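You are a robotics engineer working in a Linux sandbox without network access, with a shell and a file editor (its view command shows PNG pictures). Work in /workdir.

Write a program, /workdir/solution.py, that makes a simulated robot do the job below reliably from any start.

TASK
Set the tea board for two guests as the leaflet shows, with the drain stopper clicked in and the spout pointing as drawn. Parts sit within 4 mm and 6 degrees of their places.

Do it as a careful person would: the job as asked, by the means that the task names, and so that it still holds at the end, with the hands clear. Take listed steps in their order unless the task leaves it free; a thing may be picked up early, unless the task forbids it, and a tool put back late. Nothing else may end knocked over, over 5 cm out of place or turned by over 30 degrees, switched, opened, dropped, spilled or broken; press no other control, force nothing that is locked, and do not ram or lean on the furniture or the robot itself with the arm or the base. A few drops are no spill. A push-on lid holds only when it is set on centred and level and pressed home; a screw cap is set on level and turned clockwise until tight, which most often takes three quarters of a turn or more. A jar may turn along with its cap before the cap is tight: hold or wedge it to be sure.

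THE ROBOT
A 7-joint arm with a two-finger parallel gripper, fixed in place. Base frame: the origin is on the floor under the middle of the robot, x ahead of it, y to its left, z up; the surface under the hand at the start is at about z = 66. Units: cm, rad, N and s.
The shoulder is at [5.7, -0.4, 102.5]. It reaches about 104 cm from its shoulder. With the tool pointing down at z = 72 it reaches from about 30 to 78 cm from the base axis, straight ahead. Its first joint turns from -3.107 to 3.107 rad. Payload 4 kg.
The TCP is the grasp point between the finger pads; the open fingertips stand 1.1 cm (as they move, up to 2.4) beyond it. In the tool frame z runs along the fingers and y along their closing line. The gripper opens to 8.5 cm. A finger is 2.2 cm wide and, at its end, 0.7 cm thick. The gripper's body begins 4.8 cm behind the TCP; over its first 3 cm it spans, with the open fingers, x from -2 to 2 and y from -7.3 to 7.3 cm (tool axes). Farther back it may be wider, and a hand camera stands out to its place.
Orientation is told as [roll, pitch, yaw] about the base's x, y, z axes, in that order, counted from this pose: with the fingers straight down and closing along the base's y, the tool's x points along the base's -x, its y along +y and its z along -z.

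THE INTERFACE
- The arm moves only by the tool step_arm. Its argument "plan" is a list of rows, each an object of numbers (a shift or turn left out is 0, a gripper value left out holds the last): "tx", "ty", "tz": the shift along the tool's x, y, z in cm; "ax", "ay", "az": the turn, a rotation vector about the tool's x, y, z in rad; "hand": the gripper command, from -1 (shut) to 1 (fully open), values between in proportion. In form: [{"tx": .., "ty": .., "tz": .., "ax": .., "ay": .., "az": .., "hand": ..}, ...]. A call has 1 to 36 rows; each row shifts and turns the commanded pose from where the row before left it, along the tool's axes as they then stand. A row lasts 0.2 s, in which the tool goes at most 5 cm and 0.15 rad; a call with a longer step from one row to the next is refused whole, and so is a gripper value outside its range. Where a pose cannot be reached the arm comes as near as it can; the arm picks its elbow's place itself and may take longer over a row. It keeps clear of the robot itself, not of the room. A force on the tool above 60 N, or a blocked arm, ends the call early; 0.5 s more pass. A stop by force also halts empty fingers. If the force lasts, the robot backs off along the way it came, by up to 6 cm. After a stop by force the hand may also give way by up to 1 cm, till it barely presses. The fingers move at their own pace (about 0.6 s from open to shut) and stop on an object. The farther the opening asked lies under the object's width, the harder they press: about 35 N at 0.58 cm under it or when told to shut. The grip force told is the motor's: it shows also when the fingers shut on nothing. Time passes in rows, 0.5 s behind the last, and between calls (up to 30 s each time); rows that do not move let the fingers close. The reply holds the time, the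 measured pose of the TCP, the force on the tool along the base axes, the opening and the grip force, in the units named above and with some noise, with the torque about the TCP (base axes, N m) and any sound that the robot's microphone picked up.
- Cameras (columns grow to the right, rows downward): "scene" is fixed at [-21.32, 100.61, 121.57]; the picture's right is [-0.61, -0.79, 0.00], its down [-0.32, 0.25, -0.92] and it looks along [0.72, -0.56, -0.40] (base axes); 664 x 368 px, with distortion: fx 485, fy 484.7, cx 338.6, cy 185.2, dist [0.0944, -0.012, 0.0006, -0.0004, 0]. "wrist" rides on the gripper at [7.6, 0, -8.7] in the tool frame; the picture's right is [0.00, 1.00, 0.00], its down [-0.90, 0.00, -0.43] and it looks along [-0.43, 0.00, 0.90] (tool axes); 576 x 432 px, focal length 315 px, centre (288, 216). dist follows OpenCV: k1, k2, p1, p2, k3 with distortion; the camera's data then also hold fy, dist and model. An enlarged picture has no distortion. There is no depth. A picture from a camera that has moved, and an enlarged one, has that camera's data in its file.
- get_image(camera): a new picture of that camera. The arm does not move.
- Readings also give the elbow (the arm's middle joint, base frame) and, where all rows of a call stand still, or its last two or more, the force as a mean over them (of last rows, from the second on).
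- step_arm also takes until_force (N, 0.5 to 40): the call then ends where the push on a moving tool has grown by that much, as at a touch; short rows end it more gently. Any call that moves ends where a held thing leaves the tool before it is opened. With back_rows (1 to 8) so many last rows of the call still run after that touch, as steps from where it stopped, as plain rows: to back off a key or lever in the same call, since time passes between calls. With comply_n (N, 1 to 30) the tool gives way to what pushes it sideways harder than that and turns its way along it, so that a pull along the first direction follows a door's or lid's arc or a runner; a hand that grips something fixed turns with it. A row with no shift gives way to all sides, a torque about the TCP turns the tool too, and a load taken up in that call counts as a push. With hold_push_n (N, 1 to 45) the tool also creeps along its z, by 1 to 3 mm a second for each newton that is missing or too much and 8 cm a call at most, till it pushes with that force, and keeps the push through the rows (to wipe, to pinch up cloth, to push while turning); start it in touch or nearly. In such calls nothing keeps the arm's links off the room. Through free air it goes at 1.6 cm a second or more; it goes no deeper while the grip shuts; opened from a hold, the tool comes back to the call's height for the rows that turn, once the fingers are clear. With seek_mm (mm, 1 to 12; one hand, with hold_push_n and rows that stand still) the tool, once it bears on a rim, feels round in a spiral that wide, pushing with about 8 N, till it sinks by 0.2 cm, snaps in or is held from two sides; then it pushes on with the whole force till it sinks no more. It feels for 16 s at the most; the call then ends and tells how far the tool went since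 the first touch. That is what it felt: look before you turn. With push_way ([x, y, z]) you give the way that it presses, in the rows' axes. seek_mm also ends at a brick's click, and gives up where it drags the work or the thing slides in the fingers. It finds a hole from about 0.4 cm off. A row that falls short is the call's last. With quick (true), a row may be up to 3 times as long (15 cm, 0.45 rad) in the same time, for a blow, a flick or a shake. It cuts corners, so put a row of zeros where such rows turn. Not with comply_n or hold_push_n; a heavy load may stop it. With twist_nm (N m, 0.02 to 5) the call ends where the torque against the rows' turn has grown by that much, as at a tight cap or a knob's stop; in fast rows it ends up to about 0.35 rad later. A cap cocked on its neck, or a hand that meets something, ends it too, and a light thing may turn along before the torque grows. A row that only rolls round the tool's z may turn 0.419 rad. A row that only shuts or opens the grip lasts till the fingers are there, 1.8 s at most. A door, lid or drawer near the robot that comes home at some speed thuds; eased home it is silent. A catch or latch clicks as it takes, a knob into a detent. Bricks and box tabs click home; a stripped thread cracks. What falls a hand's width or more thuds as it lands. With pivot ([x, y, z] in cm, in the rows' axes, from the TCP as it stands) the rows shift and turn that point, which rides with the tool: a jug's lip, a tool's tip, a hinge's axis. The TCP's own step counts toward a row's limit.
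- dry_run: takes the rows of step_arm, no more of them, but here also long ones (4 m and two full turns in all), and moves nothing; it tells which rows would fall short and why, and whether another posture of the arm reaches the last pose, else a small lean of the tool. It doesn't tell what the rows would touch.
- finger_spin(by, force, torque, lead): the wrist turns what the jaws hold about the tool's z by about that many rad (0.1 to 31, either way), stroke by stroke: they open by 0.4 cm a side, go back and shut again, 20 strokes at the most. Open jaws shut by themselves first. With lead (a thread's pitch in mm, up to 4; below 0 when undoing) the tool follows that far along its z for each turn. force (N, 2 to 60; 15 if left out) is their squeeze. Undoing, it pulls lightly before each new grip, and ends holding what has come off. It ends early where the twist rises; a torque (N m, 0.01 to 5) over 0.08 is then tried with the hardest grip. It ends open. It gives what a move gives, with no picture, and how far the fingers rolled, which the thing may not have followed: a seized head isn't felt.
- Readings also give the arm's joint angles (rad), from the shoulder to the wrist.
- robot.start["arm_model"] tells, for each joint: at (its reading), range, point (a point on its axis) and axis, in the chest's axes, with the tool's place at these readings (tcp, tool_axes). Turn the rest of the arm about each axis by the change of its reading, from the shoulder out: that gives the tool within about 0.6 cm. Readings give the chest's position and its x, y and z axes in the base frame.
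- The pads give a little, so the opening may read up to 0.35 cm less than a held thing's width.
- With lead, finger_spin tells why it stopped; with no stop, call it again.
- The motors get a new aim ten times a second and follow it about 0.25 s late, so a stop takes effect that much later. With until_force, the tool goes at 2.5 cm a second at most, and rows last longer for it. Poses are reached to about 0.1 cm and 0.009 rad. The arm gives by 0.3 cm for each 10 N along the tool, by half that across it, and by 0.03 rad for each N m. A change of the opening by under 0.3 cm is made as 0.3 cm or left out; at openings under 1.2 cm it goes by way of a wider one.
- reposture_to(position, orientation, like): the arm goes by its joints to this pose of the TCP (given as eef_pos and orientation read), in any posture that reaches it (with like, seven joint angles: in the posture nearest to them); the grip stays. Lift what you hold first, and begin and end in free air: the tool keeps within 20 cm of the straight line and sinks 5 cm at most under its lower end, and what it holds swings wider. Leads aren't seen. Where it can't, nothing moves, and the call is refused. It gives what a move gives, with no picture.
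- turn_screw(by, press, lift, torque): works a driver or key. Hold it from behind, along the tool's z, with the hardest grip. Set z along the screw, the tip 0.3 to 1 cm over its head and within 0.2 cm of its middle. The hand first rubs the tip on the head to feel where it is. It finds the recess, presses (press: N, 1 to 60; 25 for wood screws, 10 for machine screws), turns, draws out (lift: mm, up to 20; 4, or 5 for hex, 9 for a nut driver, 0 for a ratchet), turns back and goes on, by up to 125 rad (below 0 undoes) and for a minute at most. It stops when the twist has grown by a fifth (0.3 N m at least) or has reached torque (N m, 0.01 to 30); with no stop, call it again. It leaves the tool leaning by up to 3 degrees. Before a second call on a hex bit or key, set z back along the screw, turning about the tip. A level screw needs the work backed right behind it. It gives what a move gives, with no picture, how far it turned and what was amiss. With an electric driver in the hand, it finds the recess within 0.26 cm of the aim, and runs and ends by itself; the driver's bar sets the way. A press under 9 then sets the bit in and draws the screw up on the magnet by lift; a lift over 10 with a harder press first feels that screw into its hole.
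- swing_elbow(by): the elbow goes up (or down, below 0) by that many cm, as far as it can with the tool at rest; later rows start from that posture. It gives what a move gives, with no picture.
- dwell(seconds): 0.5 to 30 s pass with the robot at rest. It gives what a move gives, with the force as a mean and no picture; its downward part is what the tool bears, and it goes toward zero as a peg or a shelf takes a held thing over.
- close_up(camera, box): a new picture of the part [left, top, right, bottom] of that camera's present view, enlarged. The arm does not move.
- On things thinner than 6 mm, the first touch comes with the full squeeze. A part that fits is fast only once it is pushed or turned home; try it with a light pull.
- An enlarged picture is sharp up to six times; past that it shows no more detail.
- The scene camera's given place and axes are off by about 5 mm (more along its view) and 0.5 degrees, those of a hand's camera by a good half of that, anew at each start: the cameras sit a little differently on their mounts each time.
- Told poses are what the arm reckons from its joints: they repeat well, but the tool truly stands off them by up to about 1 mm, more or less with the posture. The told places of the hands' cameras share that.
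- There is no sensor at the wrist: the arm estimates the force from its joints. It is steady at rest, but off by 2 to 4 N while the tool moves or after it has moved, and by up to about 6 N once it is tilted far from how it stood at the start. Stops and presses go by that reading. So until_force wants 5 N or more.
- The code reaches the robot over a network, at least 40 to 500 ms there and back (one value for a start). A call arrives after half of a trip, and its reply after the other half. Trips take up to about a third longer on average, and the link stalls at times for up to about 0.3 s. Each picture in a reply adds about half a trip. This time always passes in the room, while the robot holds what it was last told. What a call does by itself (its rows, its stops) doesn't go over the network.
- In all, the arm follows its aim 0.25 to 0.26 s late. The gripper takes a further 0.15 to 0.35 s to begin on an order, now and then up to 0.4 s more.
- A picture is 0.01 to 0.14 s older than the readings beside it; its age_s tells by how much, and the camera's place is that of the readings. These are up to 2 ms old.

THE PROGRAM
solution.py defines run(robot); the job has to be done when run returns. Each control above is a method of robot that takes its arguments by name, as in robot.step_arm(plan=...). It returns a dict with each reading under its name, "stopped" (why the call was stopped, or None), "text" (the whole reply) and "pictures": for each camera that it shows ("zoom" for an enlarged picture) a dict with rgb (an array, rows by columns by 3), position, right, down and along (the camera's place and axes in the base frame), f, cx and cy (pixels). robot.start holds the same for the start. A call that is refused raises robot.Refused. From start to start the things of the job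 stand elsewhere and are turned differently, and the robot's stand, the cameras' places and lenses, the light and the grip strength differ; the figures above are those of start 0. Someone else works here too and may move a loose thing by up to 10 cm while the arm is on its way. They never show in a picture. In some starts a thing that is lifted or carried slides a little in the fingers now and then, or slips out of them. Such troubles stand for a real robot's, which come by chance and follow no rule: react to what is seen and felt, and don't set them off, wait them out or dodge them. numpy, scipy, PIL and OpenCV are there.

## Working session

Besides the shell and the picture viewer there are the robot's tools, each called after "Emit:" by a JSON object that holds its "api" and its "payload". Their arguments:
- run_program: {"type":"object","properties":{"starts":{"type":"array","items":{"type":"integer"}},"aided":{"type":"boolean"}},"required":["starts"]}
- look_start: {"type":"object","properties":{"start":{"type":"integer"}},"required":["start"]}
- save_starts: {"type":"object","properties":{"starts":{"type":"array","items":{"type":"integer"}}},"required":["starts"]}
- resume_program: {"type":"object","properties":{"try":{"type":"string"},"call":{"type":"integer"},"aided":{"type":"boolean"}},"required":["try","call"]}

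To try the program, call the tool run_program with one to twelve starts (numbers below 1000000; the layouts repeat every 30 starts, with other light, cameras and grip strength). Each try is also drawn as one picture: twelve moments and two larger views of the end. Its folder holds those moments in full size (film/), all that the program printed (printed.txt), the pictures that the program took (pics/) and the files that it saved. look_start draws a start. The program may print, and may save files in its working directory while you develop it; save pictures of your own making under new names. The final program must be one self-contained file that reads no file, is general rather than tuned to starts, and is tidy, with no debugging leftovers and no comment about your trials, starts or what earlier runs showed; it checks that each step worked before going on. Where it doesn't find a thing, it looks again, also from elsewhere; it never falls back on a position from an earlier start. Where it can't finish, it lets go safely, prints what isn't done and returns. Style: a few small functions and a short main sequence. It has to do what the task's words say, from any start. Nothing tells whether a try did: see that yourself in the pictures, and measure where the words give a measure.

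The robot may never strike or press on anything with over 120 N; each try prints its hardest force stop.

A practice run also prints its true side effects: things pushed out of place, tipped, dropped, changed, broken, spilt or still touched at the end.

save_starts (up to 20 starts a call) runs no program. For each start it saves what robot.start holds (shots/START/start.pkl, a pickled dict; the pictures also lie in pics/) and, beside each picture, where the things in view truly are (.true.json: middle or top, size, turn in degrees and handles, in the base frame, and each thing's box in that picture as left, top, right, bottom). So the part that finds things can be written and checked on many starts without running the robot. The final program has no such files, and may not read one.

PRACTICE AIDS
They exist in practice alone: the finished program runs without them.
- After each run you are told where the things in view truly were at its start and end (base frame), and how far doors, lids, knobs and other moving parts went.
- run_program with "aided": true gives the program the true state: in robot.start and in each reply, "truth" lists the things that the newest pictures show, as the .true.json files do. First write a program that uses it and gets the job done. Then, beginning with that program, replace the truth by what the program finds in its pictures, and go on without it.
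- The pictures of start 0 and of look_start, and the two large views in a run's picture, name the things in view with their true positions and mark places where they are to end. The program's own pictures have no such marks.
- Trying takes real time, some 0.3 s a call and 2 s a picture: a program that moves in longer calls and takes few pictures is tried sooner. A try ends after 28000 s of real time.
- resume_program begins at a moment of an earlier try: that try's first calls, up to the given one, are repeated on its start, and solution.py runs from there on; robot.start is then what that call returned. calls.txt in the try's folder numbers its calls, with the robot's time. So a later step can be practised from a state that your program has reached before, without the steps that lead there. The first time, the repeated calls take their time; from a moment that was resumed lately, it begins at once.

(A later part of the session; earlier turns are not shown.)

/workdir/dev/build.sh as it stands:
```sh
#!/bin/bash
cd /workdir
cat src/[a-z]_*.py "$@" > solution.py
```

```bash
cd /workdir && dev/build.sh && wc solution.py && ls && cat solution.py | head -520
```

```text
 1512  9156 72239 solution.py
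dev
dev.txt
leaf.png
m.png
m0.png
m1.png
m2.png
ms4.png
ms7.png
par.pkl
pics
runs
shots
solution.py
src
start0
"""Sets the tea board for two guests as its leaflet shows.

Every thing has an edge model that is fitted to pictures of the wrist camera. Each part is
looked at, gripped, measured in the hand, set down and looked at again. Units: cm, rad, N.
"""
from contextlib import suppress
from dataclasses import dataclass, field, replace
from functools import lru_cache
from itertools import product

import cv2
import numpy as np
from scipy.ndimage import gaussian_filter1d, maximum_filter
from scipy.optimize import least_squares
from scipy.spatial.transform import Rotation

TAU = 2 * np.pi
UP = np.array([0.0, 0.0, 1.0])
HALF_TURN = np.diag([-1.0, -1.0, 1.0, 1.0])
TABLE_Z = 66.0


class Trouble(Exception):
    """A step did not work out."""


class Lost(Trouble):
    """A thing is not where it was taken to be."""

    def __init__(self, thing, how):
        super().__init__(f"the {thing.kind} {how}")
        self.thing = thing


# ---------------------------------------------------------------- poses (4 x 4 matrices)

def frame(position=(0, 0, 0), axes=np.eye(3)):
    pose = np.eye(4)
    pose[:3, :3], pose[:3, 3] = axes, position
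    return pose


def upright(x, y, z, yaw=0.0):
    cos, sin = np.cos(yaw), np.sin(yaw)
    return frame((x, y, z), [[cos, -sin, 0], [sin, cos, 0], [0, 0, 1]])


def shifted(pose, by):
    return frame(pose[:3, 3] + by, pose[:3, :3])


def nudged(pose, step):
    """The pose shifted by step[:3] and turned about its origin by the vector step[3:]."""
    return frame(pose[:3, 3] + step[:3], Rotation.from_rotvec(step[3:]).as_matrix() @ pose[:3, :3])


def apply(pose, points):
    return np.asarray(points, float) @ pose[:3, :3].T + pose[:3, 3]


def yaw_of(pose):
    return np.arctan2(pose[1, 0], pose[0, 0])


def turned_toward(pose, other, period):
    """The pose, turned by the multiple of the period that brings its yaw nearest to the other's."""
    turn = yaw_of(pose) - yaw_of(other)
    return pose @ upright(0, 0, 0, wrap(turn, period or 1e-6) - turn)


def lean_of(pose):
    return np.arccos(min(1.0, pose[2, 2]))


def apart(a, b):
    return np.hypot(*(a[:2, 3] - b[:2, 3]))


def wrap(angle, period=TAU):
    return (angle + period / 2) % period - period / 2


def unit(vectors):
    return vectors / (np.linalg.norm(vectors, axis=-1, keepdims=True) + 1e-9)


# ---------------------------------------------------------------- shapes
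# An edge is a row of point, tangent, offset and facing. The offset carries the point from the
# core of a rounded body out to its outline. The edge shows only from where the upward part of
# its outward normal lies between the two numbers of facing. A solid is a rounded box standing
# on the thing's base: middle x, y, half sizes x, y, corner radius, top.

def ring(radius, z, x=0.0, y=0.0, count=32, offset=0.0):
    a = np.arange(count) * TAU / count
    cos, sin, one = np.cos(a), np.sin(a), np.ones(count)
    return np.c_[x + radius * cos, y + radius * sin, z * one, -sin, cos, np.outer(one, (0, offset, -1, 1))]


def facing(edges, low, high):
    return np.c_[edges[:, :7], np.tile((low, high), (len(edges), 1))]


def barrel(profile, count):
    """The outline of a convex turned body, from the radii and heights of its rings."""
    bounds = np.r_[-1, -unit(np.diff(profile, axis=0))[:, 0], 1]
    return np.vstack([facing(ring(*corner, count=count), *bounds[k:k + 2]) for k, corner in enumerate(profile)])


def line(start, end, count, offset=0.0):
    start, end = np.array(start, float), np.array(end, float)
    share = (np.arange(count)[:, None] + 0.5) / count
    tail = np.tile([*unit(end - start), offset, -1, 1], (count, 1))
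    return np.hstack([start + share * (end - start), tail])


def rod(start, end, radius, count):
    return np.vstack([line(start, end, count, radius), line(start, end, count, -radius)])


def outline(corners, z, spacing):
    sides = zip(corners, corners[1:] + corners[:1])
    return np.vstack([line((*a, z), (*b, z), max(1, round(np.hypot(*np.subtract(a, b)) / spacing)))
                      for a, b in sides])


def oblong(x, y, z, spacing):
    return outline([(-x, -y), (x, -y), (x, y), (-x, y)], z, spacing)


def hexagon(x, y, z):
    return outline([(0, -y), (x, -y / 2), (x, y / 2), (0, y), (-x, y / 2), (-x, -y / 2)], z, 0.35)


def grate_slots():
    edges = []
    for x in 1.4 * np.arange(-4, 5):
        for side in (-1, 1):
            edges += [line((x + dx, side * 1.35, 1.03), (x + dx, side * 8.05, 1.03), 3) for dx in (-0.15, 0.15)]
            edges += [line((x - 0.1, side * y, 1.03), (x + 0.1, side * y, 1.03), 1) for y in (1.35, 8.05)]
    return np.vstack(edges)


def sheet(x, up):
    """A point of the leaflet's leaning sheet, from the middle of its lower edge."""
    return x, 0.454 * up, 0.891 * up


@dataclass
class Grip:
    width: float            # between the pads
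    height: float           # of the gripped spot above the part's base
    lowest: float           # that a fingertip may come above the part's base
    turn: float = None      # of the hand on the part, also reversed; None is any
    max_tilt: float = 0.7
    y: float = 0.0          # of the gripped spot
    cost: float = 0.0
    sway: float = 0.2       # how far the part may lean in the fingers


@dataclass
class Shape:
    edges: list
    period: float           # of its yaw symmetry; 0 is round
    colour: str
    spots: np.ndarray       # where that colour shows
    solids: list
    grips: list = ()
    least: float = 0.4      # support of its edges from which it counts as seen
    profile: list = ()      # radii and heights of the outside of a turned part that can fall over
    leans: tuple = ()       # at which it then comes to rest
    rest: np.ndarray = field(default_factory=frame)     # the pose of the standing shape in a fallen one

    def __post_init__(self):
        self.edges = np.vstack(self.edges)
        self.spots = self.spots[:, :3]
        self.solids = np.array(self.solids, float)
        self.radius = np.hypot(self.edges[:, 0], self.edges[:, 1]).max()
        self.height = self.solids[:, 5].max()

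    def hides(self, points, ways):
        """Which of its points a fallen part hides from an eye that is this way from them."""
        if self.rest[2, 2] == 1:
            return np.zeros(len(points), bool)
        rays = points[:, None] + np.arange(0.1, 6, 0.15)[:, None] * ways[..., None, :]
        x, y, z = np.moveaxis(apply(np.linalg.inv(self.rest), rays), -1, 0)
        radii, heights = np.transpose(self.profile)
        return (np.hypot(x, y) < np.interp(z, heights, radii, 0, 0) - 0.08).any(1)


DRAIN = (7.5, 3.0)
SHAPES = {
    "board": Shape(
        [oblong(16, 11, 5.5, 0.6), oblong(13.85, 8.84, 4.55, 1.0),
         line((-0.5, -8, 4.55), (-0.5, 8, 4.55), 16), line((0.5, -8, 4.55), (0.5, 8, 4.55), 16),
         ring(0.8, 2.6, *DRAIN)],
        TAU, "black", np.vstack([oblong(15.3, 10.3, 5.5, 4), ring(0.25, 2.2, *DRAIN, count=6)]),
        [(0, 9.9, 16, 1.1, 0, 5.5), (0, -9.9, 16, 1.1, 0, 5.5), (14.9, 0, 1.1, 11, 0, 5.5),
         (-14.9, 0, 1.1, 11, 0, 5.5), (0, 0, 0.5, 9, 0, 4.6), (0, 0, 16, 11, 0, 2.1)], least=0.55),
    "leaflet": Shape(
        [line(sheet(-21, up), sheet(21, up), 30) for up in (0.2, 1.1, 9.7, 18.4, 29.7)]
        + [line(sheet(x, 1), sheet(x, 27), 20) for x in (-21, -6.7, 6.7, 21)],
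        TAU, "white", np.vstack([line(sheet(x, 1), sheet(x, 26), 12) for x in (-19.7, 19.7)]
                                + [line(sheet(-20, 1.6), sheet(20, 1.6), 12)]),
        [(0, 9.7 + k * 0.75, 21, 9.7 - k * 0.75, 0, 2.95 * (k + 1)) for k in range(9)], least=0.27),
    "stopper": Shape(
        [ring(1.16, 1.91, count=40), facing(ring(1.16, 0.5), -1, -0.05), rod((0, 0, 0.6), (0, 0, 1.7), 1.18, 3)],
        0, "yellow", ring(0.6, 1.9, count=8), [(0, 0, 0, 0, 1.2, 1.9)], [Grip(2.37, 1.35, 0.65)], least=0.55,
        profile=[(0.64, 0), (0.8, 0.5), (1.2, 0.5), (1.2, 1.91)], leans=(0.77, np.pi / 2, np.pi)),
    "grate": Shape(
        [oblong(7.27, 9.52, 1.03, 0.5), grate_slots()],
        np.pi, "yellow", oblong(6.6, 8.8, 0.9, 2), [(0, 0, 7.25, 9.5, 0, 0.9), (0, 0, 0, 0, 0.7, 2.8)],
        [Grip(1.38, 2.1, 1.15, max_tilt=0.97)], least=0.62),
    "teapot": Shape(
        [ring(1.87, 5.1), barrel([(2.15, 0), (2.81, 1.25), (2.99, 2.5), (2.81, 3.75), (2.12, 5.1)], 40),
         rod((-4, 0, 2.85), (-5, 0, 4.7), 0.43, 14), rod((3.1, 0, 4.14), (4.36, 0, 4.31), 0.3, 10),
         rod((4.36, 0, 4.31), (5, 0, 2.9), 0.3, 6), rod((5, 0, 2.9), (4.05, 0, 1.58), 0.3, 4)],
        TAU, "red", ring(2.45, 4.2, count=16),
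        [(0, 0, 0, 0, 3.0, 5.0), (-4, 0, 1.2, 0, 0.45, 5.1), (4, 0, 1.0, 0, 0.35, 4.6)],
        [Grip(6.0, 2.5, 1.4)]),
    "lid": Shape(
        [barrel([(2.24, 0.78), (2.25, 0.93)], 48), ring(0.44, 2.72, count=12, offset=0.18)],
        0, "red", ring(1.5, 1.3, count=12), [(0, 0, 0, 0, 2.25, 1.2), (0, 0, 0, 0, 1.3, 1.55), (0, 0, 0, 0, 0.65, 2.9)],
        [Grip(1.3, 2.35, 1.7, sway=0.025)]),
    "pitcher": Shape(
        [ring(2.71, 6.65, count=40), ring(2.37, 6.65, count=40), facing(ring(2.72, 0.88, count=64), -0.75, -0.05),
         rod((0, 0, 1), (0, 0, 3.5), 2.78, 3)],
        0, "green", ring(2.35, 6.6, count=16), [(0, 0, 0, 0, 2.8, 6.6)], [Grip(5.5, 4.6, 3.4)],
        profile=[(2.1, 0), (2.75, 0.65), (2.8, 3.0), (2.63, 5.2), (2.71, 6.65)], leans=(1.46, np.pi)),
    "sieve": Shape(
        [ring(2.83, 2.75, count=40), ring(2.57, 2.75, count=24), ring(2.0, 1.76), ring(1.41, 0.25, count=16)],
        0, "white", ring(2.0, 2.7, count=16), [(0, 0, 0, 0, 2.82, 2.7)], [Grip(5.6, 2.25, 1.7)],
        profile=[(1.55, 0), (2.15, 1.6), (2.83, 1.6), (2.83, 2.75)], leans=(0.88, np.pi / 2, np.pi)),
    "tortoise": Shape(
        [facing(hexagon(1.72, 2.29, 0.75), -1, 0.1), facing(hexagon(1.64, 2.19, 1.47), -1, 0.55),
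         hexagon(1.13, 1.51, 2.28), hexagon(0.44, 0.57, 2.59), ring(0.07, 1.51, 0, -2.92, 20, 0.52)],
        TAU, "green", np.vstack([ring(1.0, 2.1, count=10), ring(0.2, 1.7, 0, -2.9, 6)]),
        [(0, 0, 0.8, 1.2, 0.9, 2.5), (0, -2.85, 0, 0.2, 0.6, 1.9)],
        [Grip(3.4, 1.2, 0.5, np.pi / 2), Grip(5.8, 1.3, 0.3, 0.0, y=-0.65, cost=5)]),
    "coaster": Shape(
        [oblong(5.46, 2.68, 1.36, 0.45), ring(1.41, 1.32, -2.7), ring(1.41, 1.32, 2.7)],
        np.pi, "wood", oblong(4.9, 2.1, 1.3, 1.5), [(0, 0, 5.5, 2.7, 0, 1.3)],
        [Grip(5.4, 0.9, 0.25, 0.0), Grip(5.4, 1.1, 0.65, 0.0, max_tilt=0.3, cost=4)]),
    "tall cup": Shape(
        [ring(1.73, 5.27), ring(1.36, 5.27), facing(ring(1.72, 4.45), -1, -0.1), facing(ring(1.65, 1.15), -0.35, -0.02),
         facing(ring(1.22, 0), -1, -0.35), rod((0, 0, 1.3), (0, 0, 4.5), 1.68, 4)],
        0, "white", ring(1.4, 5.2, count=16), [(0, 0, 0, 0, 1.67, 5.2)], [Grip(3.3, 4.0, 2.9)],
        profile=[(1.25, 0), (1.25, 0.62), (1.66, 1.15), (1.72, 5.27)], leans=(1.55,)),
    "wide cup": Shape(
        [ring(2.53, 3.06, count=40), ring(2.18, 3.06, count=40), ring(0.95, 0.65, count=8)],
        0, "white", ring(1.9, 3.1, count=16), [(0, 0, 0, 0, 2.5, 3.1)], [Grip(4.95, 2.5, 1.6)]),
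}


@lru_cache(None)
def fallen(kind, lean):
    """The shape of a turned part that has fallen toward +y and rests at this lean."""
    shape, axes = SHAPES[kind], Rotation.from_euler("x", -lean).as_matrix()
    radii, heights = np.transpose(shape.profile)
    rings = [ring(radius, z, count=24) for radius, z in shape.profile
             if z in heights[[0, -1]] or (heights == z).sum() > 1 or lean == np.pi]
    flanks = [rod((0, 0, z - 0.1), (0, 0, z + 0.1), np.interp(z, heights, radii), 1)
              for z in np.arange(0.2, heights[-1] - 0.1, 0.07 * heights[-1])]
    hull = np.vstack([ring(*corner)[:, :3] for corner in shape.profile]) @ axes.T
    (width, length, height), low = np.ptp(hull, axis=0), hull.min(0)
    rest, edges = frame((0, -low[1] - length / 2, -low[2]), axes), np.vstack(rings + flanks)
    _, y, z = apply(rest, UP * shape.grips[0].height)
    grip = Grip(shape.grips[0].width, max(z, 1.0), max(z - 1.1, 0.25), np.pi / 2, 0.97, y)
    solid = (0, 0, 0, 0, width / 2, height) if lean == np.pi else (0, 0, width / 2, length / 2, 0, height)
    return Shape([np.c_[apply(rest, edges[:, :3]), edges[:, 3:6] @ axes.T, edges[:, 6:]]],
                 0 if lean == np.pi else TAU, shape.colour, apply(rest, ring(width / 4, 0.7 * heights[-1])[:, :3]),
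                 [solid], [grip], 0.53, shape.profile, rest=rest)


@dataclass(eq=False)
class Thing:
    kind: str
    pose: np.ndarray
    lean: float = 0.0       # at which it lies, if it has fallen over
    base: "Thing" = None    # that it was set on

    @property
    def shape(self):
        return fallen(self.kind, self.lean) if self.lean else SHAPES[self.kind]

    def points(self):
        """Points on its edges and under them on its base."""
        edges = self.shape.edges[::3, :3]
        return apply(self.pose, np.vstack([edges, edges * (1, 1, 0)]))


def clearance(points, things, floating=False):
    """From each point to the nearest thing; things that are not floating reach down to the floor."""
    least = np.full(points.shape[:-1], 99.0)
    for thing in things:
        x, y, z = np.moveaxis((points - thing.pose[:3, 3]) @ thing.pose[:3, :3], -1, 0)
        for mid_x, mid_y, half_x, half_y, radius, top in thing.shape.solids:
            beside = box_distance(abs(x - mid_x) - half_x, abs(y - mid_y) - half_y) - radius
            least = np.minimum(least, box_distance(beside, np.maximum(z - top, -z) if floating else z - top))
    return least


def box_distance(a, b):
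    return np.hypot(np.maximum(a, 0), np.maximum(b, 0)) + np.minimum(np.maximum(a, b), 0)


# ---------------------------------------------------------------- the hand's body

CAMERA_PLACE = np.array([7.6, 0.0, -8.7])
FULL_OPENING = 8.5
RELEASE_GAP = 1.0


def fingertip(opening):
    """How far the fingertips stand beyond the TCP; the fingers swing on parallel links."""
    return np.sqrt(5.75 ** 2 - (opening / 2 - 0.57) ** 2) - 3.25


def finger_blocks(opening):
    """Convex blocks of both fingers: x range and the corners of the section in y, z."""
    y, z = opening / 2, fingertip(opening)
    knuckle = (6.2 + 0.085 * opening, -6.4 - 0.28 * opening)
    blocks = [((-1.1, 1.1), [(y, z), (y + 0.75, z), (y + 0.75, z - 3.8), (y, z - 3.8)]),
              ((-0.9, 0.9), [(y + 0.7, z - 0.5), (y + 1.45, z - 0.8), (y + 1.45, z - 4), (y + 0.7, z - 4)]),
              ((-1.95, 1.95), [(y + 0.2, z - 4), (y + 1.4, z - 4), (2.2, -7.8), (0.7, -7.8)]),
              ((-1.35, 1.35), [(y + 1.2, z - 4.2), (y + 3.1, z - 4.6), knuckle, (3.5, -9)])]
    return [(xs, np.array(corners) * (side, 1)) for xs, corners in blocks for side in (-1, 1)]


def block_points(xs, corners, spacing):
    rim = np.vstack([corners, outline([tuple(c) for c in corners], 0, spacing)[:, :2]])
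    return np.vstack([np.c_[np.full(len(rim), x), rim]
                      for x in np.linspace(*xs, 1 + int(np.ceil((xs[1] - xs[0]) / spacing)))])


def hand_points(opening):
    """Points on the fingers, the gripper's body, the wrist and the cameras, in the tool frame."""
    boxes = [((-2, 2), 3.2, -4.8, -7), ((6.3, 10.3), 1.7, -6.9, -11), ((-5.7, -3.7), 1.7, -6.8, -11.5),
             ((4, 7.9), 4.7, -12, -15.5)]
    points = [block_points(xs, corners, 1.2) for xs, corners in finger_blocks(opening)]
    points += [block_points(xs, [(-y, a), (y, a), (y, b), (-y, b)], 2.5) for xs, y, a, b in boxes]
    points += [ring(4.0 if z > -13 else 4.8, z, count=12)[:, :3] for z in np.arange(-7.5, -36, -3.5)]
    return np.vstack(points)


# ---------------------------------------------------------------- pictures

class View:
    """A picture of the wrist camera, with the fingers masked out."""

    def __init__(self, picture, hand, opening, mount):
        left, _, right = np.linalg.svd(np.c_[picture["right"], picture["down"], picture["along"]])
        self.told = frame(picture["position"], left @ right)
        self.seat(mount)
        self.focal, self.middle = picture["f"], np.array([picture["cx"], picture["cy"]]) - 0.5
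        self.rgb = cv2.GaussianBlur(np.asarray(picture["rgb"], np.float32), (0, 0), 0.7)
        self.tone = np.log(self.rgb + 25)
        self.grain = np.median(np.linalg.norm(np.diff(self.tone, axis=1), axis=2))
        self.free = np.zeros(self.rgb.shape[:2], np.uint8)
        self.free[3:-3, 3:-3] = 1
        for xs, corners in finger_blocks(opening):
            hull = cv2.convexHull(self.pixels(apply(hand, block_points(xs, corners, 9))).astype(np.int32))
            cv2.fillConvexPoly(self.free, hull, 0)
            cv2.polylines(self.free, [hull], True, 0, int(self.focal / 30))

    def seat(self, mount):
        """Applies the camera's true seat on its mount; till that is known, heights are in more doubt."""
        self.pose, self.doubt = (self.told, 0.5) if mount is None else (self.told @ mount, 0.06)

    def pixels(self, points):
        local = (points - self.pose[:3, 3]) @ self.pose[:3, :3]
        uv = self.focal * local[..., :2] / np.maximum(local[..., 2:], 1.0) + self.middle
        return np.clip(uv, -9000, 9000).astype(np.float32)

    def read(self, image, points):
        uv = self.pixels(points)
        values = cv2.remap(image, uv.reshape(len(uv), -1, 2), None, cv2.INTER_LINEAR)
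        return values.reshape(uv.shape[:-1] + image.shape[2:])

    def shows(self, points):
        return self.read(self.free, points) > 0

    def pixel_size(self, point):
        return np.linalg.norm(point - self.pose[:3, 3]) / self.focal


def colour_share(view, shape, pose, covers=()):
    """The share of the shape's spots in view that have its colour."""
    spots = apply(pose, shape.spots)
    spots = spots[view.shows(spots) & ~covered(view, spots, covers)]
    if len(spots) < 3:
        return 0.0
    red, green, blue = np.log(view.read(view.rgb, spots) + 5).T
    return COLOURS[shape.colour](red - green, green - blue, green).mean()


COLOURS = {     # tests on log(red / green), log(green / blue) and log(green)
    "black": lambda warm, yellow, light: (abs(warm) < 0.25) & (yellow < 0.4) & (light < 4.9),
    "white": lambda warm, yellow, light: (-0.19 < warm) & (warm < 0.11) & (yellow < 0.35) & (light > 3.8),
    "yellow": lambda warm, yellow, light: (-0.08 < warm) & (warm < 0.28) & (yellow > 0.18) & (light > 4.2),
    "green": lambda warm, yellow, light: (warm < -0.07) & (yellow - 2 * warm > 0.38),
    "red": lambda warm, yellow, light: (warm > 0.2) & (yellow < warm + 0.05),
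    "wood": lambda warm, yellow, light: (warm > -0.03) & (yellow < warm + 0.2),
}


# ---------------------------------------------------------------- fitting a shape to a picture

@dataclass
class Fit:
    pose: np.ndarray
    support: float          # share of the edges in view that were found, less what chance gives
    in_view: float          # share of the edges that are in view
    score: float = 0.0      # the support, less for spots of a wrong colour


class Scan:
    """The picture's edges along short lines across each of a shape's edges."""

    def __init__(self, view, shape, pose, span, covers=()):
        edges = shape.edges
        core, tangent = apply(pose, edges[:, :3]), edges[:, 3:6] @ pose[:3, :3].T
        to_eye = unit(view.pose[:3, 3] - core)
        across = np.cross(tangent, to_eye)
        normal = unit(across)
        points = core + edges[:, 6:7] * normal
        facing = (edges[:, 7] <= normal @ pose[:3, 2]) & (normal @ pose[:3, 2] <= edges[:, 8])
        facing &= ~shape.hides(apply(np.linalg.inv(pose), points), to_eye @ pose[:3, :3])
        usable = facing & view.shows(points) & (np.linalg.norm(across, axis=1) > 0.35) & ~covered(view, points, covers)
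        self.count = usable.sum()
        self.in_view = self.count / facing.sum()
        self.points, self.normal, tangent = points[usable], normal[usable], tangent[usable]
        self.slope = np.hstack([self.normal, np.cross(self.points - pose[:3, 3], self.normal)])
        self.fine = max(view.pixel_size(pose[:3, 3]), 0.035, edges[:, 0].max() / 250)
        self.step = self.fine / 2
        half = int(span / self.step) + 6
        self.offsets = self.step * np.arange(-half, half + 1)
        if self.count:
            self.find_peaks(view, tangent)

    def find_peaks(self, view, tangent):
        lines = self.points[:, None] + self.offsets[:, None] * self.normal[:, None]
        tone = sum(view.read(view.tone, lines + k * self.fine * tangent[:, None]) for k in (-1.3, 0, 1.3)) / 3
        rise = np.linalg.norm(gaussian_filter1d(tone, 0.9, axis=1, order=1), axis=2) * 2
        before, after = np.roll(rise, 1, 1), np.roll(rise, -1, 1)
        floor = 0.02 + 1.5 * view.grain
        is_peak = (rise > before) & (rise >= after) & view.shows(lines)
        self.strength = is_peak * rise ** 4 / (rise ** 4 + floor ** 4)
        bend = np.minimum(before - 2 * rise + after, -1e-6)
        self.places = self.offsets + self.step * np.clip(0.5 * (before - after) / bend, -1, 1)

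    def search(self, spread, rng):
        """The step of the pose, of about this spread, that lays most edges on peaks."""
        steps = np.zeros((1, 6))
        travel = np.sqrt(np.mean((self.slope ** 2) @ spread ** 2))
        rows = np.arange(self.count)
        for share in (1.0, 0.4, 0.15):
            blur = max(self.fine * 0.7, travel * share / 3) / self.step
            near = np.minimum(gaussian_filter1d(self.strength, blur, axis=1) * blur * 2.5, 1 + 0.1 * blur)
            copies = np.repeat(steps, 1500 // len(steps), 0)
            steps = np.vstack([steps, copies + rng.normal(size=copies.shape) * spread * share])
            index = np.rint((steps @ self.slope.T - self.offsets[0]) / self.step).astype(int)
            score = near[rows, np.clip(index, 0, len(self.offsets) - 1)].mean(1)
            score -= 0.004 * ((steps / (spread + 1e-9)) ** 2).sum(1)
            steps = steps[np.argsort(-score)[:25]]
        return steps[0]

    def pairs(self, expected):
        """For each edge the offset of the peak that goes with it, and a weight."""
        weight = self.strength * np.exp(-0.5 * ((self.places - expected[:, None]) / self.fine) ** 2)
        rows, best = np.arange(self.count), weight.argmax(1)
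        return self.places[rows, best], weight[rows, best]

    def support(self):
        found = [self.pairs(np.full(self.count, k * self.fine))[1].mean() for k in (0, -4, -3, 3, 4)]
        chance = 0.7 * np.mean(found[1:])
        return (found[0] - chance) / (1 - chance)


def fit(view, shape, guess, spread, covers=()):
    """Refines a pose; spread is its doubt in x, y, z and about these axes."""
    spread = np.array(spread, float)
    span = 2.5 * (spread[:3].max() + spread[3:].max() * shape.radius)
    scan = Scan(view, shape, guess, span, covers)
    if scan.count < 12:
        return Fit(guess, 0.0, scan.in_view)
    step = scan.search(spread, np.random.default_rng(0))
    for _ in range(3):
        scan = Scan(view, shape, nudged(guess, step), 0.1, covers)
        if scan.count < 12:
            return Fit(guess, 0.0, scan.in_view)
        more = np.zeros(6)
        for _ in range(3):
            offset, weight = scan.pairs(scan.slope @ more)
            weighted = scan.slope.T * weight / (2 * scan.fine) ** 2
            prior = 1 / (spread + 1e-5) ** 2
            more = np.linalg.solve(weighted @ scan.slope + np.diag(prior), weighted @ offset - prior * step)
        step = step + more
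    pose, support = nudged(guess, step), scan.support()
    return Fit(pose, support, scan.in_view, support * (0.3 + 0.7 * colour_share(view, shape, pose, covers)))


def covered(view, points, things):
    """Which of the points lie behind one of the things."""
    if not things:
        return np.zeros(len(points), bool)
    rays = points[:, None] + np.arange(0.3, 10, 0.4)[:, None] * unit(view.pose[:3, 3] - points)[:, None]
    return clearance(rays, things, floating=True).min(1) < 0


# ---------------------------------------------------------------- searching a picture

def plan_field(view, xs, ys, z):
    """Edge directions (doubled angles, as complex numbers) of the picture laid on a level plane."""
    fine_x, fine_y = (np.linspace(v[0], v[-1], 2 * len(v) - 1) for v in (xs, ys))
    points = np.stack([*np.meshgrid(fine_x, fine_y), np.full((len(fine_y), len(fine_x)), z)], -1)
    tone = view.read(view.tone, points)
    rise = cv2.Sobel(tone, -1, 1, 0) / 8 + 1j * cv2.Sobel(tone, -1, 0, 1) / 8
    free = cv2.erode(view.read(view.free, points), np.ones((3, 3), np.uint8))
    doubled = (rise ** 2).sum(2) * free
    real, imag, power = (cv2.GaussianBlur(a, (0, 0), 1.0)[::2, ::2]
```

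```bash
cd /workdir && sed -n 520,1020p solution.py
```

```text
    real, imag, power = (cv2.GaussianBlur(a, (0, 0), 1.0)[::2, ::2]
                         for a in (doubled.real, doubled.imag, np.abs(doubled)))
    around = cv2.GaussianBlur(np.sqrt(power), (0, 0), 3.0)
    return (real + 1j * imag) / (power + 0.7 * around ** 2 + (0.012 + view.grain) ** 2)


def sweep(view, shape, z, fields, count):
    """Likely upright poses of the shape on the level z, anywhere in the picture."""
    cell = 0.25 if shape.radius < 7 else 0.5 if shape.radius < 14 else 0.8
    eye, along = view.pose[:3, 3], view.pose[:3, 2]
    middle = eye + along * (z - eye[2]) / min(along[2], -0.5)
    half = int((0.9 * (eye[2] - z) * 315 / view.focal + 6) / cell)
    xs, ys = (middle[k] + cell * np.arange(-half, half + 1) for k in (0, 1))
    edges = shape.edges[(np.abs(shape.edges[:, 5]) < 0.95) & (shape.edges[:, 7] * shape.edges[:, 8] < 0)]
    edges = edges[(edges[:, 6] != 0) | ~shape.hides(edges[:, :3], UP)]
    edges = edges[::max(1, len(edges) // 70)]
    normal = unit(np.cross(edges[:, 3:6], UP))
    points = edges[:, :3] + edges[:, 6:7] * normal
    places, directions = points[:, 0] + 1j * points[:, 1], (normal[:, 0] - 1j * normal[:, 1]) ** 2
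    levels = np.round(points[:, 2] / (2 * cell)) * 2 * cell + z
    pad = int(22 / cell) if cell > 0.5 else int(13 / cell)
    for level in set(levels) - {key[1] for key in fields if key[0] == cell}:
        fields[cell, level] = np.pad(plan_field(view, xs, ys, level).astype(np.complex64), pad + 12)
    size = len(xs)
    best, best_yaw = np.full((size, size), -1.0, np.float32), np.zeros((size, size))
    turns = max(1, int(shape.period * shape.radius / (2.2 * cell)))
    for yaw in np.arange(turns) * shape.period / turns:
        cells, total = places * np.exp(1j * yaw) / cell, np.zeros((size, size), np.complex64)
        for at, direction, level in zip(cells, directions.astype(np.complex64), levels):
            row, column = pad + 12 + round(at.imag), pad + 12 + round(at.real)
            total += fields[cell, level][row:row + size, column:column + size] * direction
        score = (total * np.exp(-2j * yaw)).real / len(cells)
        best_yaw[score > best] = yaw
        best = np.maximum(best, score)
    rows, columns = np.nonzero((best == maximum_filter(best, 7)) & (best > 0.08))
    order = np.argsort(-best[rows, columns])[:count]
    return [upright(xs[c], ys[r], z, best_yaw[r, c]) for r, c in zip(rows[order], columns[order])], cell


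def detect(view, shape, z, fields):
    """Fits of what may be things of this shape that rest on the level z."""
    guesses, cell = sweep(view, shape, z, fields, 8)
    fits = []
    for guess in guesses:
        if colour_share(view, shape, guess) < 0.3:
            continue
        spread = (cell, cell, view.doubt, 0, 0, 1.3 * cell / shape.radius * (shape.period > 0))
        fits.append(fit(view, shape, guess, spread))
    return fits


def fit_board(view, pose):
    """The board's fit in a view of a camera that has not been checked yet."""
    fits = [fit(view, SHAPES["board"], pose, (shift, shift, shift, 0.005, 0.005, 0.01)) for shift in (0.2, 0.5, 1.0)]
    return max(fits, key=lambda seen: seen.support)


def calibrate(views, board):
    """The camera's true seat on its mount and the board's pose, from views of the board."""
    pairs = []
    for view in views:
        seen = fit_board(view, board)
        if seen.support > SHAPES["board"].least and seen.in_view > 0.5:
            scan = Scan(view, SHAPES["board"], seen.pose, 0.1)
            offset, weight = scan.pairs(np.zeros(scan.count))
            rays = apply(np.linalg.inv(view.pose), scan.points + offset[:, None] * scan.normal)
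            planes = scan.normal @ view.pose[:3, :3]
            planes = unit(planes - unit(rays) * (planes * unit(rays)).sum(1, keepdims=True))
            pairs.append((view.told, apply(np.linalg.inv(seen.pose), scan.points), planes * weight[:, None]))
    if len(pairs) < 3:
        raise Trouble("the board was not seen well enough to check the camera")
    start = upright(*board[:2, 3], TABLE_Z, yaw_of(board))
    doubt = np.array([0.3, 0.3, 0.3, 0.005, 0.005, 0.005, 5, 5, 0.04, 1])

    def poses(x):
        return nudged(np.eye(4), x[:6]), nudged(start, np.r_[x[6:9], 0, 0, x[9]])

    def misses(x):
        mount, pose = poses(x)
        return np.concatenate([(apply(np.linalg.inv(told @ mount) @ pose, points) * planes).sum(1) / 0.3
                               for told, points, planes in pairs] + [x / doubt])

    return poses(least_squares(misses, np.zeros(10), x_scale=doubt).x)


# ---------------------------------------------------------------- telling things from look-alikes

def attest(views, thing, covers):
    """Sets the thing's pose to what the views show; tells how well they agree that it is there."""
    shape, rise = thing.shape, views[0].doubt
    spread = (max(0.25, rise), max(0.25, rise), rise, 0, 0, 0.3 / shape.radius * (shape.period > 0))
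    fits = [(fit(view, shape, thing.pose, spread, covers), view) for view in views]
    fits = [(seen, view) for seen, view in fits if seen.in_view > 0.4]
    if not fits:
        return 0.0
    weights = np.array([(seen.in_view * 0.13 / view.pixel_size(thing.pose[:3, 3])) ** 2 for seen, view in fits])
    scores = np.array([max(seen.score, 0.01) for seen, _ in fits])
    steps = [np.r_[seen.pose[:2, 3] - thing.pose[:2, 3], 0, 0, 0, wrap(yaw_of(seen.pose) - yaw_of(thing.pose))]
             for seen, _ in fits]
    thing.pose = nudged(thing.pose, np.average(steps, axis=0, weights=weights * scores ** 2))
    return weights @ scores / (weights.sum() + 0.1)


def ranked(views, things, covers):
    """The things with their scores, best first; a lean counts a little, as an upturned part also seems to stand."""
    scored = [(attest(views, thing, covers), thing) for thing in things]
    return sorted(scored, key=lambda one: -one[0] - 0.05 * one[1].lean)


def attitudes(thing):
    """The part at its place in each way that it can stand or lie there."""
    things = [replace(thing, lean=lean) for lean in (0.0, *SHAPES[thing.kind].leans)]
    return [replace(one, pose=one.pose @ upright(0, 0, 0, turn))
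            for one in things for turn in np.arange(0, one.shape.period or 0.1, TAU / 12)]


def alike(a, b):
    turn = wrap(yaw_of(a.pose) - yaw_of(b.pose), a.shape.period or 1e-6)
    return a.shape is b.shape and apart(a.pose, b.pose) < 0.6 and abs(turn) * a.shape.radius < 0.8


def overlaps(thing, others):
    return (clearance(thing.points() + 0.3 * UP, others).min() < -0.5
            or any(clearance(other.pose[:3, 3] + 0.5 * UP, [thing], True) < 0 for other in others))


def sightings(views, samples, levels, known):
    """Things like the samples that seem to rest on these levels, with their scores, best first."""
    fits = []
    for view, z in product(views, levels):
        fields = {}
        fits += [(seen, sample, z) for sample in samples for seen in detect(view, sample.shape, z, fields)]
    found = []
    for seen, sample, z in sorted(fits, key=lambda one: -one[0].score * one[0].in_view):
        thing = replace(sample, pose=upright(*seen.pose[:2, 3], z, yaw_of(seen.pose)))
        if seen.support > 0.28 and seen.in_view > 0.4 and not overlaps(thing, known):
            if not any(alike(thing, other) and other.pose[2, 3] == z for other in found):
                found += [thing] + [replace(thing, pose=thing.pose @ HALF_TURN)] * (thing.shape.period == TAU)
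    return ranked(views, found, known)


def find(views, kinds, known, levels=(TABLE_Z,), leans=(0.0,)):
    """The best attested thing for each of the kinds, as far as the views show one beside those known."""
    wanted, things = list(kinds), []
    samples = [Thing(kind, None, lean) for kind in dict.fromkeys(kinds) for lean in leans]
    for score, thing in sightings(views, samples, levels, known):
        if score > thing.shape.least and thing.kind in wanted and not overlaps(thing, things):
            wanted.remove(thing.kind)
            things.append(thing)
    return things


# ---------------------------------------------------------------- the arm

SHOULDER = np.array([6.0, 0.0, 102.5])
UPPER_ARM, FOREARM, HAND_LENGTH = 42.08, 31.43, 30.95
FINGERS_DOWN = np.diag([-1.0, 1.0, -1.0])
LONGEST_REACH = 72.6        # from the shoulder to the wrist, with the elbow still a little bent
LOOSE_TOP = TABLE_Z + 6.6   # no loose part stands higher


def hand_axes(azimuth, tilt):
    """The hand with its camera toward the azimuth and its fingers leaning that way by tilt."""
    return Rotation.from_euler("yz", [tilt, azimuth + np.pi]).as_matrix() @ FINGERS_DOWN


def wrist_of(hand):
    return hand[..., :3, 3] - HAND_LENGTH * hand[..., :3, 2] - SHOULDER


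def heading_of(point):
    return np.arctan2(point[1] - SHOULDER[1], point[0] - SHOULDER[0])


def on_table(heading, radius):
    return np.array([SHOULDER[0] + radius * np.cos(heading), SHOULDER[1] + radius * np.sin(heading), TABLE_Z])


def strain(hands):
    """How awkward these hand poses are with the elbow up; infinite where they are out of reach."""
    wrist = wrist_of(hands)
    reach = np.linalg.norm(wrist, axis=1)
    elbow = np.arccos(np.clip((reach ** 2 - UPPER_ARM ** 2 - FOREARM ** 2) / (2 * UPPER_ARM * FOREARM), -1, 1))
    pitch = np.arcsin(wrist[:, 2] / reach) - np.arcsin(np.minimum(UPPER_ARM * np.sin(elbow) / reach, 1))
    heading = np.arctan2(wrist[:, 1], wrist[:, 0])
    forearm = Rotation.from_euler("yz", np.c_[np.pi / 2 - pitch, heading]).as_matrix()
    local = np.swapaxes(forearm, 1, 2) @ hands[:, :3, :3]
    bend = np.arccos(np.clip(local[:, 2, 2], -1, 1))
    swivel = np.arctan2(local[:, 1, 2], local[:, 0, 2])
    twist = np.arctan2(-local[:, 2, 1], local[:, 2, 0])
    turn = wrap(np.arctan2(hands[:, 0, 1], -hands[:, 1, 1]) - heading)
    cost = (6 * np.maximum(0.65 - elbow, 0) + 0.12 * np.minimum(twist ** 2, 2 + turn ** 2) + 0.1 * swivel ** 2
            + 4 * np.maximum(0.3 - bend, 0) + 3 * np.maximum(bend - 1.7, 0))
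    fits = (reach < LONGEST_REACH) & (elbow < 2.35) & (bend < 1.95) & (abs(turn) < 2.7)
    return np.where(fits & ((abs(twist) < 2.75) | (abs(swivel) > 2)), cost, np.inf)


def drawn_in(hand):
    """The pose, moved level toward the shoulder if it is too far out."""
    wrist = wrist_of(hand)
    radius = np.hypot(*wrist[:2])
    excess = max(0.0, radius - np.sqrt(LONGEST_REACH ** 2 - wrist[2] ** 2))
    return shifted(hand, -excess / radius * wrist * (1, 1, 0))


def arc(start, end, pull):
    """Poses from start to end round the shoulder, pulled in halfway, that never overwind the wrist."""
    ends = []
    for hand in (start, end):
        wrist = wrist_of(hand)
        heading, azimuth = np.arctan2(wrist[1], wrist[0]), np.arctan2(hand[0, 1], -hand[1, 1])
        rest = Rotation.from_matrix(hand_axes(azimuth, 0).T @ hand[:3, :3]).as_rotvec()
        ends.append(np.r_[heading, np.hypot(*wrist[:2]), hand[2, 3], wrap(azimuth - heading), rest])
    change = ends[1] - ends[0]
    length = np.linalg.norm(change[:3] * (70, 1, 1)) + 2 * pull + 20 * np.linalg.norm(change[4:])
    count = 1 + int(max(length / 4.2, (abs(change[0] + change[3]) + np.linalg.norm(change[4:])) / 0.135))
    poses = []
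    for share in np.linspace(0, 1, count + 1):
        heading, radius, z, turn, *rest = ends[0] + share * change
        radius -= pull * np.sin(np.pi * share)
        axes = hand_axes(heading + turn, 0) @ Rotation.from_rotvec(rest).as_matrix()
        x, y, _ = SHOULDER + radius * np.array([np.cos(heading), np.sin(heading), 0]) + HAND_LENGTH * axes[:, 2]
        poses.append(drawn_in(frame((x, y, z), axes)))
    return poses


def route(start, end, body, things):
    """The lowest way from start up, across and down to end on which the body's points stay clear."""
    def raised(hand, level):
        return shifted(hand, UP * max(0.0, level - apply(hand, body)[:, 2].min()))

    for lift, pull in sorted(product(range(0, 28, 2), (0, 8, 16)), key=lambda way: way[0] + way[1] / 2):
        level = LOOSE_TOP + 1.5 + lift
        poses = arc(raised(start, level), raised(end, level), pull)
        points = np.array([apply(hand, body) for hand in poses])
        if points[..., 2].min() > LOOSE_TOP + 1 and clearance(points, things).min() > 2:
            return poses + [end]
    raise Trouble("there is no clear way for the hand")


def rows_along(start, poses, stride):
    rows = []
    for last, goal in zip([start] + poses, poses):
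        axes, shift = last[:3, :3], goal[:3, 3] - last[:3, 3]
        turn = Rotation.from_matrix(axes.T @ goal[:3, :3]).as_rotvec()
        count = int(np.ceil(max(np.linalg.norm(shift), np.linalg.norm(turn) * 32) / stride - 1e-3))
        for _ in range(count):
            step = np.r_[shift @ axes, turn] / count
            rows.append(dict(zip(("tx", "ty", "tz", "ax", "ay", "az"), step.tolist())))
            axes = axes @ Rotation.from_rotvec(turn / count).as_matrix()
    return rows or [{}]


class Arm:
    def __init__(self, robot):
        self.robot, self.snaps = robot, 0
        self.grasp = None       # while a part is held
        self.note(robot.start)

    def note(self, reply):
        axes = Rotation.from_euler("xyz", reply["orientation"]).as_matrix() @ FINGERS_DOWN
        self.pose, self.opening = frame(reply["eef_pos"], axes), reply["gripper_width"]
        self.elbow, self.bent_back = reply["elbow"], reply["joint angles"][5] < -0.85
        self.snaps += any(sound in str(reply.get("heard")) for sound in ("snap", "click"))
        if self.grasp:
            self.grasp.part.pose = self.pose @ np.linalg.inv(self.grasp.hand)

    def step(self, rows, **options):
        """Runs the rows; tells whether they were stopped."""
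        reply, grasp = self.robot.step_arm(plan=rows, **options), self.grasp
        self.note(reply)
        if grasp and (self.opening < grasp.grip.width - 0.6 or "left the tool" in str(reply["stopped"])):
            self.grasp = None
            self.set_opening(grasp.grip.width + RELEASE_GAP)
            raise Lost(grasp.part, "slipped out of the fingers")
        return bool(reply["stopped"])

    def arrives(self, poses, stride, **options):
        """Goes through the poses; tells whether it got to the last without a stop."""
        rows = rows_along(self.pose, poses, stride)
        for first in range(0, len(rows), 36):
            if self.step(rows[first:first + 36], **options):
                return False
        return np.linalg.norm(self.pose[:3, 3] - poses[-1][:3, 3]) < 1

    def follow(self, poses, stride=4.7):
        if not self.arrives(poses, stride):
            raise Trouble("the hand did not get where it was sent")

    def rise(self, height, stride=1.5):
        self.arrives([drawn_in(shifted(self.pose, UP * height))], stride)

    def touch(self, goal, force=6):
        """Creeps toward the goal; tells whether it met something on the way."""
        return not self.arrives([goal], 0.15, until_force=force)

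    def set_opening(self, width):
        if abs(width - self.opening) > 0.15:
            self.step([{"hand": float(np.clip(2 * width / FULL_OPENING - 1, -1, 1))}])

    def reposture(self, hand):
        """Goes there by the joints, to the posture with the elbow up; tells whether it could."""
        wrist = wrist_of(hand)
        try:
            self.note(self.robot.reposture_to(
                position=hand[:3, 3].tolist(),
                orientation=Rotation.from_matrix(hand[:3, :3] @ FINGERS_DOWN).as_euler("xyz").tolist(),
                like=[float(np.arctan2(wrist[1], wrist[0])), 0.5, 0, 1.4, 0, 1.0, 0]))
        except self.robot.Refused:
            return False
        return True

    def unwind(self):
        """Gets the joints off their ends: rises, and goes by the joints to an easy posture."""
        for _ in range(8):
            if self.pose[2, 3] < TABLE_Z + 28:
                self.rise(TABLE_Z + 30 - self.pose[2, 3], 3)
        heading = heading_of(self.pose[:3, 3])
        easy = frame(on_table(heading, 48) + 32 * UP, hand_axes(heading, 0.2))
        if not self.reposture(easy) and not self.grasp:
            self.straighten()
            self.reposture(easy)

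    def straighten(self):
        """Swings the hand into line with the forearm."""
        wrist = self.pose @ frame(-HAND_LENGTH * UP)
        turn = Rotation.align_vectors([wrist[:3, 3] - self.elbow], [wrist[:3, 2]])[0].as_rotvec()
        steps = np.outer(np.linspace(0.1, 1, 10), np.r_[0, 0, 0, turn])
        self.arrives([nudged(wrist, step) @ frame(HAND_LENGTH * UP) for step in steps], 4)


# ---------------------------------------------------------------- choosing a grasp

TILTS = (0, 0.15, 0.3, 0.45, 0.58, 0.7, 0.79, 0.88, 0.97, -0.15, -0.3, -0.45, -0.6)
ALL_TURNS = np.arange(36) * TAU / 36
GAPS = ((1.8, 0.0), (1.1, 1.0), (0.7, 4.0))     # of the open fingers over the part's width, and its cost


@dataclass
class Grasp:
    cost: float
    part: Thing
    grip: Grip
    hand: np.ndarray        # its pose in the part's frame
    opening: float
    period: float = 0.0     # of the yaws that the part can be set down with
    lean: float = 0.0       # that the part is to be set down with
    change: np.ndarray = None       # if it goes to the table: from its frame to the one that it has at that lean


def hand_on_part(grip, turn, tilt):
    """The hand's pose in the part's frame, with the pads' lowest corner near the gripped spot."""
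    axes, sin = hand_axes(turn, tilt), np.sin(tilt)
    depth = (grip.height - grip.lowest - (1.1 - 0.6 * abs(sin)) * abs(sin)) / np.cos(tilt)
    return frame((0, grip.y, grip.height) + axes @ (0.6 * sin, 0, min(depth, 1.6) - fingertip(grip.width)), axes)


def pose_costs(hands, opening, things):
    """Strain plus crowding for each hand pose, from which the hand must also be able to rise."""
    lifted = hands.copy()
    lifted[:, 2, 3] += 6
    costs = np.maximum(strain(hands), strain(lifted))
    usable = np.isfinite(costs)
    body = hand_points(opening)
    points = np.swapaxes(hands[usable, :3, :3] @ body.T + hands[usable, :3, 3:], 1, 2)
    costs[usable] += np.where((points[..., 2] > TABLE_Z + np.where(body[:, 2] < -4, 0.6, -0.35)).all(1), 0, np.inf)
    for thing in things:
        near = points[:, points[..., 2].min(0, initial=999) < thing.pose[2, 3] + thing.shape.height + 1.5]
        if near.size and np.hypot(*(hands[:, :2, 3] - thing.pose[:2, 3]).T).min() < thing.shape.radius + 32:
            gap = clearance(near, [thing]).min(1)
            costs[usable] += np.where(gap < 0.12, np.inf, 2.5 * np.maximum(1.3 - gap, 0) ** 2)
    return costs


def like_turns(period):
    return np.arange(0, TAU - 0.01, period) if period else ALL_TURNS


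def choose_grasp(part, target, period, things):
    """The best grasp for getting the part to the target, whose yaw repeats with the period."""
    best = Grasp(np.inf, part, None, None, None)
    others = [thing for thing in things if thing is not part]
    for grip, tilt in product(part.shape.grips, TILTS):
        if abs(tilt) > grip.max_tilt or grip.cost + 2.5 * tilt ** 2 > best.cost:
            continue
        turns = ALL_TURNS + (grip.turn or 0)
        hands = np.array([hand_on_part(grip, turn, tilt) for turn in turns])
        there = pose_costs(target @ hands, grip.width + RELEASE_GAP, others)
        there = np.min([np.roll(there, round(turn / ALL_TURNS[1])) for turn in like_turns(period)], 0)
        every = 1 if grip.turn is None else len(turns) // 2
        for gap, extra in GAPS:
            opening = min(grip.width + gap, FULL_OPENING)
            costs = pose_costs(part.pose @ hands[::every], opening, things) + there[::every]
            costs += grip.cost + extra + 2.5 * tilt ** 2 + 0.5 * abs(tilt)
            if costs.min() < best.cost:
                best = Grasp(costs.min(), part, grip, hands[::every][costs.argmin()], opening, period)
    return best


def choose_release(grasp, targets, things):
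    """The best of these poses for the held part, and its cost; a fallen part is laid ready to be righted."""
    part, width = grasp.part, grasp.grip.width
    others = [thing for thing in things if thing is not part]
    costs = pose_costs(targets @ grasp.hand, width + RELEASE_GAP, others)
    for tilt in (-0.75, -0.4, 0.4, 0.85) if part.lean else ():
        righting = hand_on_part(part.shape.grips[0], -np.sign(tilt) * np.pi / 2, tilt)
        costs += np.minimum(pose_costs(targets @ righting, width + GAPS[0][0], others), 6) / 2
    return targets[costs.argmin()], costs.min()


def choose_righting(part, targets, things):
    """The best grasp of a fallen part for setting it down at one of the targets, if possible with less lean."""
    best, others = Grasp(np.inf, part, None, None, None), [thing for thing in things if thing is not part]
    yaws = np.array([upright(0, 0, 0, turn) for turn in like_turns(part.shape.period)])
    leans = [lean for lean in (0.0, *SHAPES[part.kind].leans) if 0 <= part.lean - lean < 1.75]
    for lean, grip, turn, tilt in product(leans, part.shape.grips, (-np.pi / 2, np.pi / 2), (*TILTS, -0.7, -0.79)):
        hand, laid = hand_on_part(grip, turn, tilt), replace(part, lean=lean)
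        change = part.shape.rest @ np.linalg.inv(laid.shape.rest)
        held = Grasp(0, laid, grip, np.linalg.inv(change) @ hand, None)
        for gap, extra in GAPS * bool(-0.72 < held.hand[2, 0] < 0.84):
            costs = pose_costs(part.pose @ yaws @ hand, grip.width + gap, things)
            cost = costs.min() + grip.cost + extra + 25 * lean + 2.5 * (tilt ** 2 + held.hand[2, 0] ** 2)
            if cost < best.cost:
                cost, yaw = cost + choose_release(held, targets, others)[1], yaws[costs.argmin()]
            if cost < best.cost:
                best = Grasp(cost, part, grip, yaw @ hand, grip.width + gap, lean=lean, change=yaw @ change)
    return best


# ---------------------------------------------------------------- the things on the table

class Scene:
    """The things on the table as they were last seen, and the arm that looks at them."""

    def __init__(self, arm):
        self.arm, self.mount, self.things, self.board = arm, None, [], None
        self.at_first = []      # the things as the survey found them

    def travel(self, goal):
        """Takes the hand, and what it holds, over everything to a pose in free air."""
        arm = self.arm
        body, things = hand_points(arm.opening), self.things
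        if arm.grasp:
            body = np.vstack([body, apply(np.linalg.inv(arm.pose), arm.grasp.part.points())])
            things = self.without(arm.grasp.part)
        stride = 2.3 if arm.grasp else 4.7
        if not arm.arrives(route(arm.pose, drawn_in(goal), body, things), stride) or (arm.bent_back and not arm.grasp):
            arm.unwind()
            arm.follow(route(arm.pose, drawn_in(goal), body, things), stride)

    def look(self):
        picture = self.arm.robot.get_image(camera="wrist")["pictures"]["wrist"]
        return View(picture, self.arm.pose, self.arm.opening, self.mount)

    def look_from(self, hand):
        """A view from this pose of the empty hand, or from as much higher as keeps it clear."""
        while clearance(apply(drawn_in(hand), hand_points(FULL_OPENING)), self.things).min() < 3:
            hand = shifted(hand, UP * 2)
        self.travel(hand)
        self.arm.set_opening(FULL_OPENING)
        return self.look()

    def views_from(self, hands):
        return [self.look_from(hand) for hand in hands]

    def without(self, thing):
        """All things but this one and what stands on it."""
        return [other for other in self.things if not rests_on(other, thing)]

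    def move(self, thing, pose):
        """Notes a thing's new pose; what stands on it goes along."""
        change = pose @ np.linalg.inv(thing.pose)
        for other in self.things:
            if rests_on(other, thing):
                other.pose = change @ other.pose

    def fit(self, view, thing, shift, rise=0.03, lean=0.0, turned=np.eye(4)):
        """The thing's fit near its noted pose, with these doubts about its place, height and lean."""
        turn = min(shift / thing.shape.radius, 0.1) if thing.shape.period else 0
        covers = [other for other in self.things
                  if other is not thing and apart(other.pose, thing.pose) < thing.shape.radius + other.shape.radius + 8]
        return fit(view, thing.shape, thing.pose @ turned, (shift, shift, rise, lean, lean, turn), covers)

    def best_fit(self, view, thing, doubts):
        """The fit with the least of the doubts, unless a greater one gives a clearly better fit."""
        best = self.fit(view, thing, *doubts[0])
        for doubt in doubts[1:]:
            seen = self.fit(view, thing, *doubt)
            if seen.support > best.support + 0.12:
                best = seen
        return best

    def measure(self, view, thing):
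        """Updates the pose of a standing thing, unless the view hides it."""
        seen = self.best_fit(view, thing, [(0.15,), (0.6,)])
        if seen.in_view < 0.28:
            return
        if seen.support < thing.shape.least and thing.shape.grips:
            seen = self.fit(view, thing, 0.4, 0.4, 0.06)
        if seen.support < thing.shape.least:
            raise Lost(thing, "is not where it was")
```

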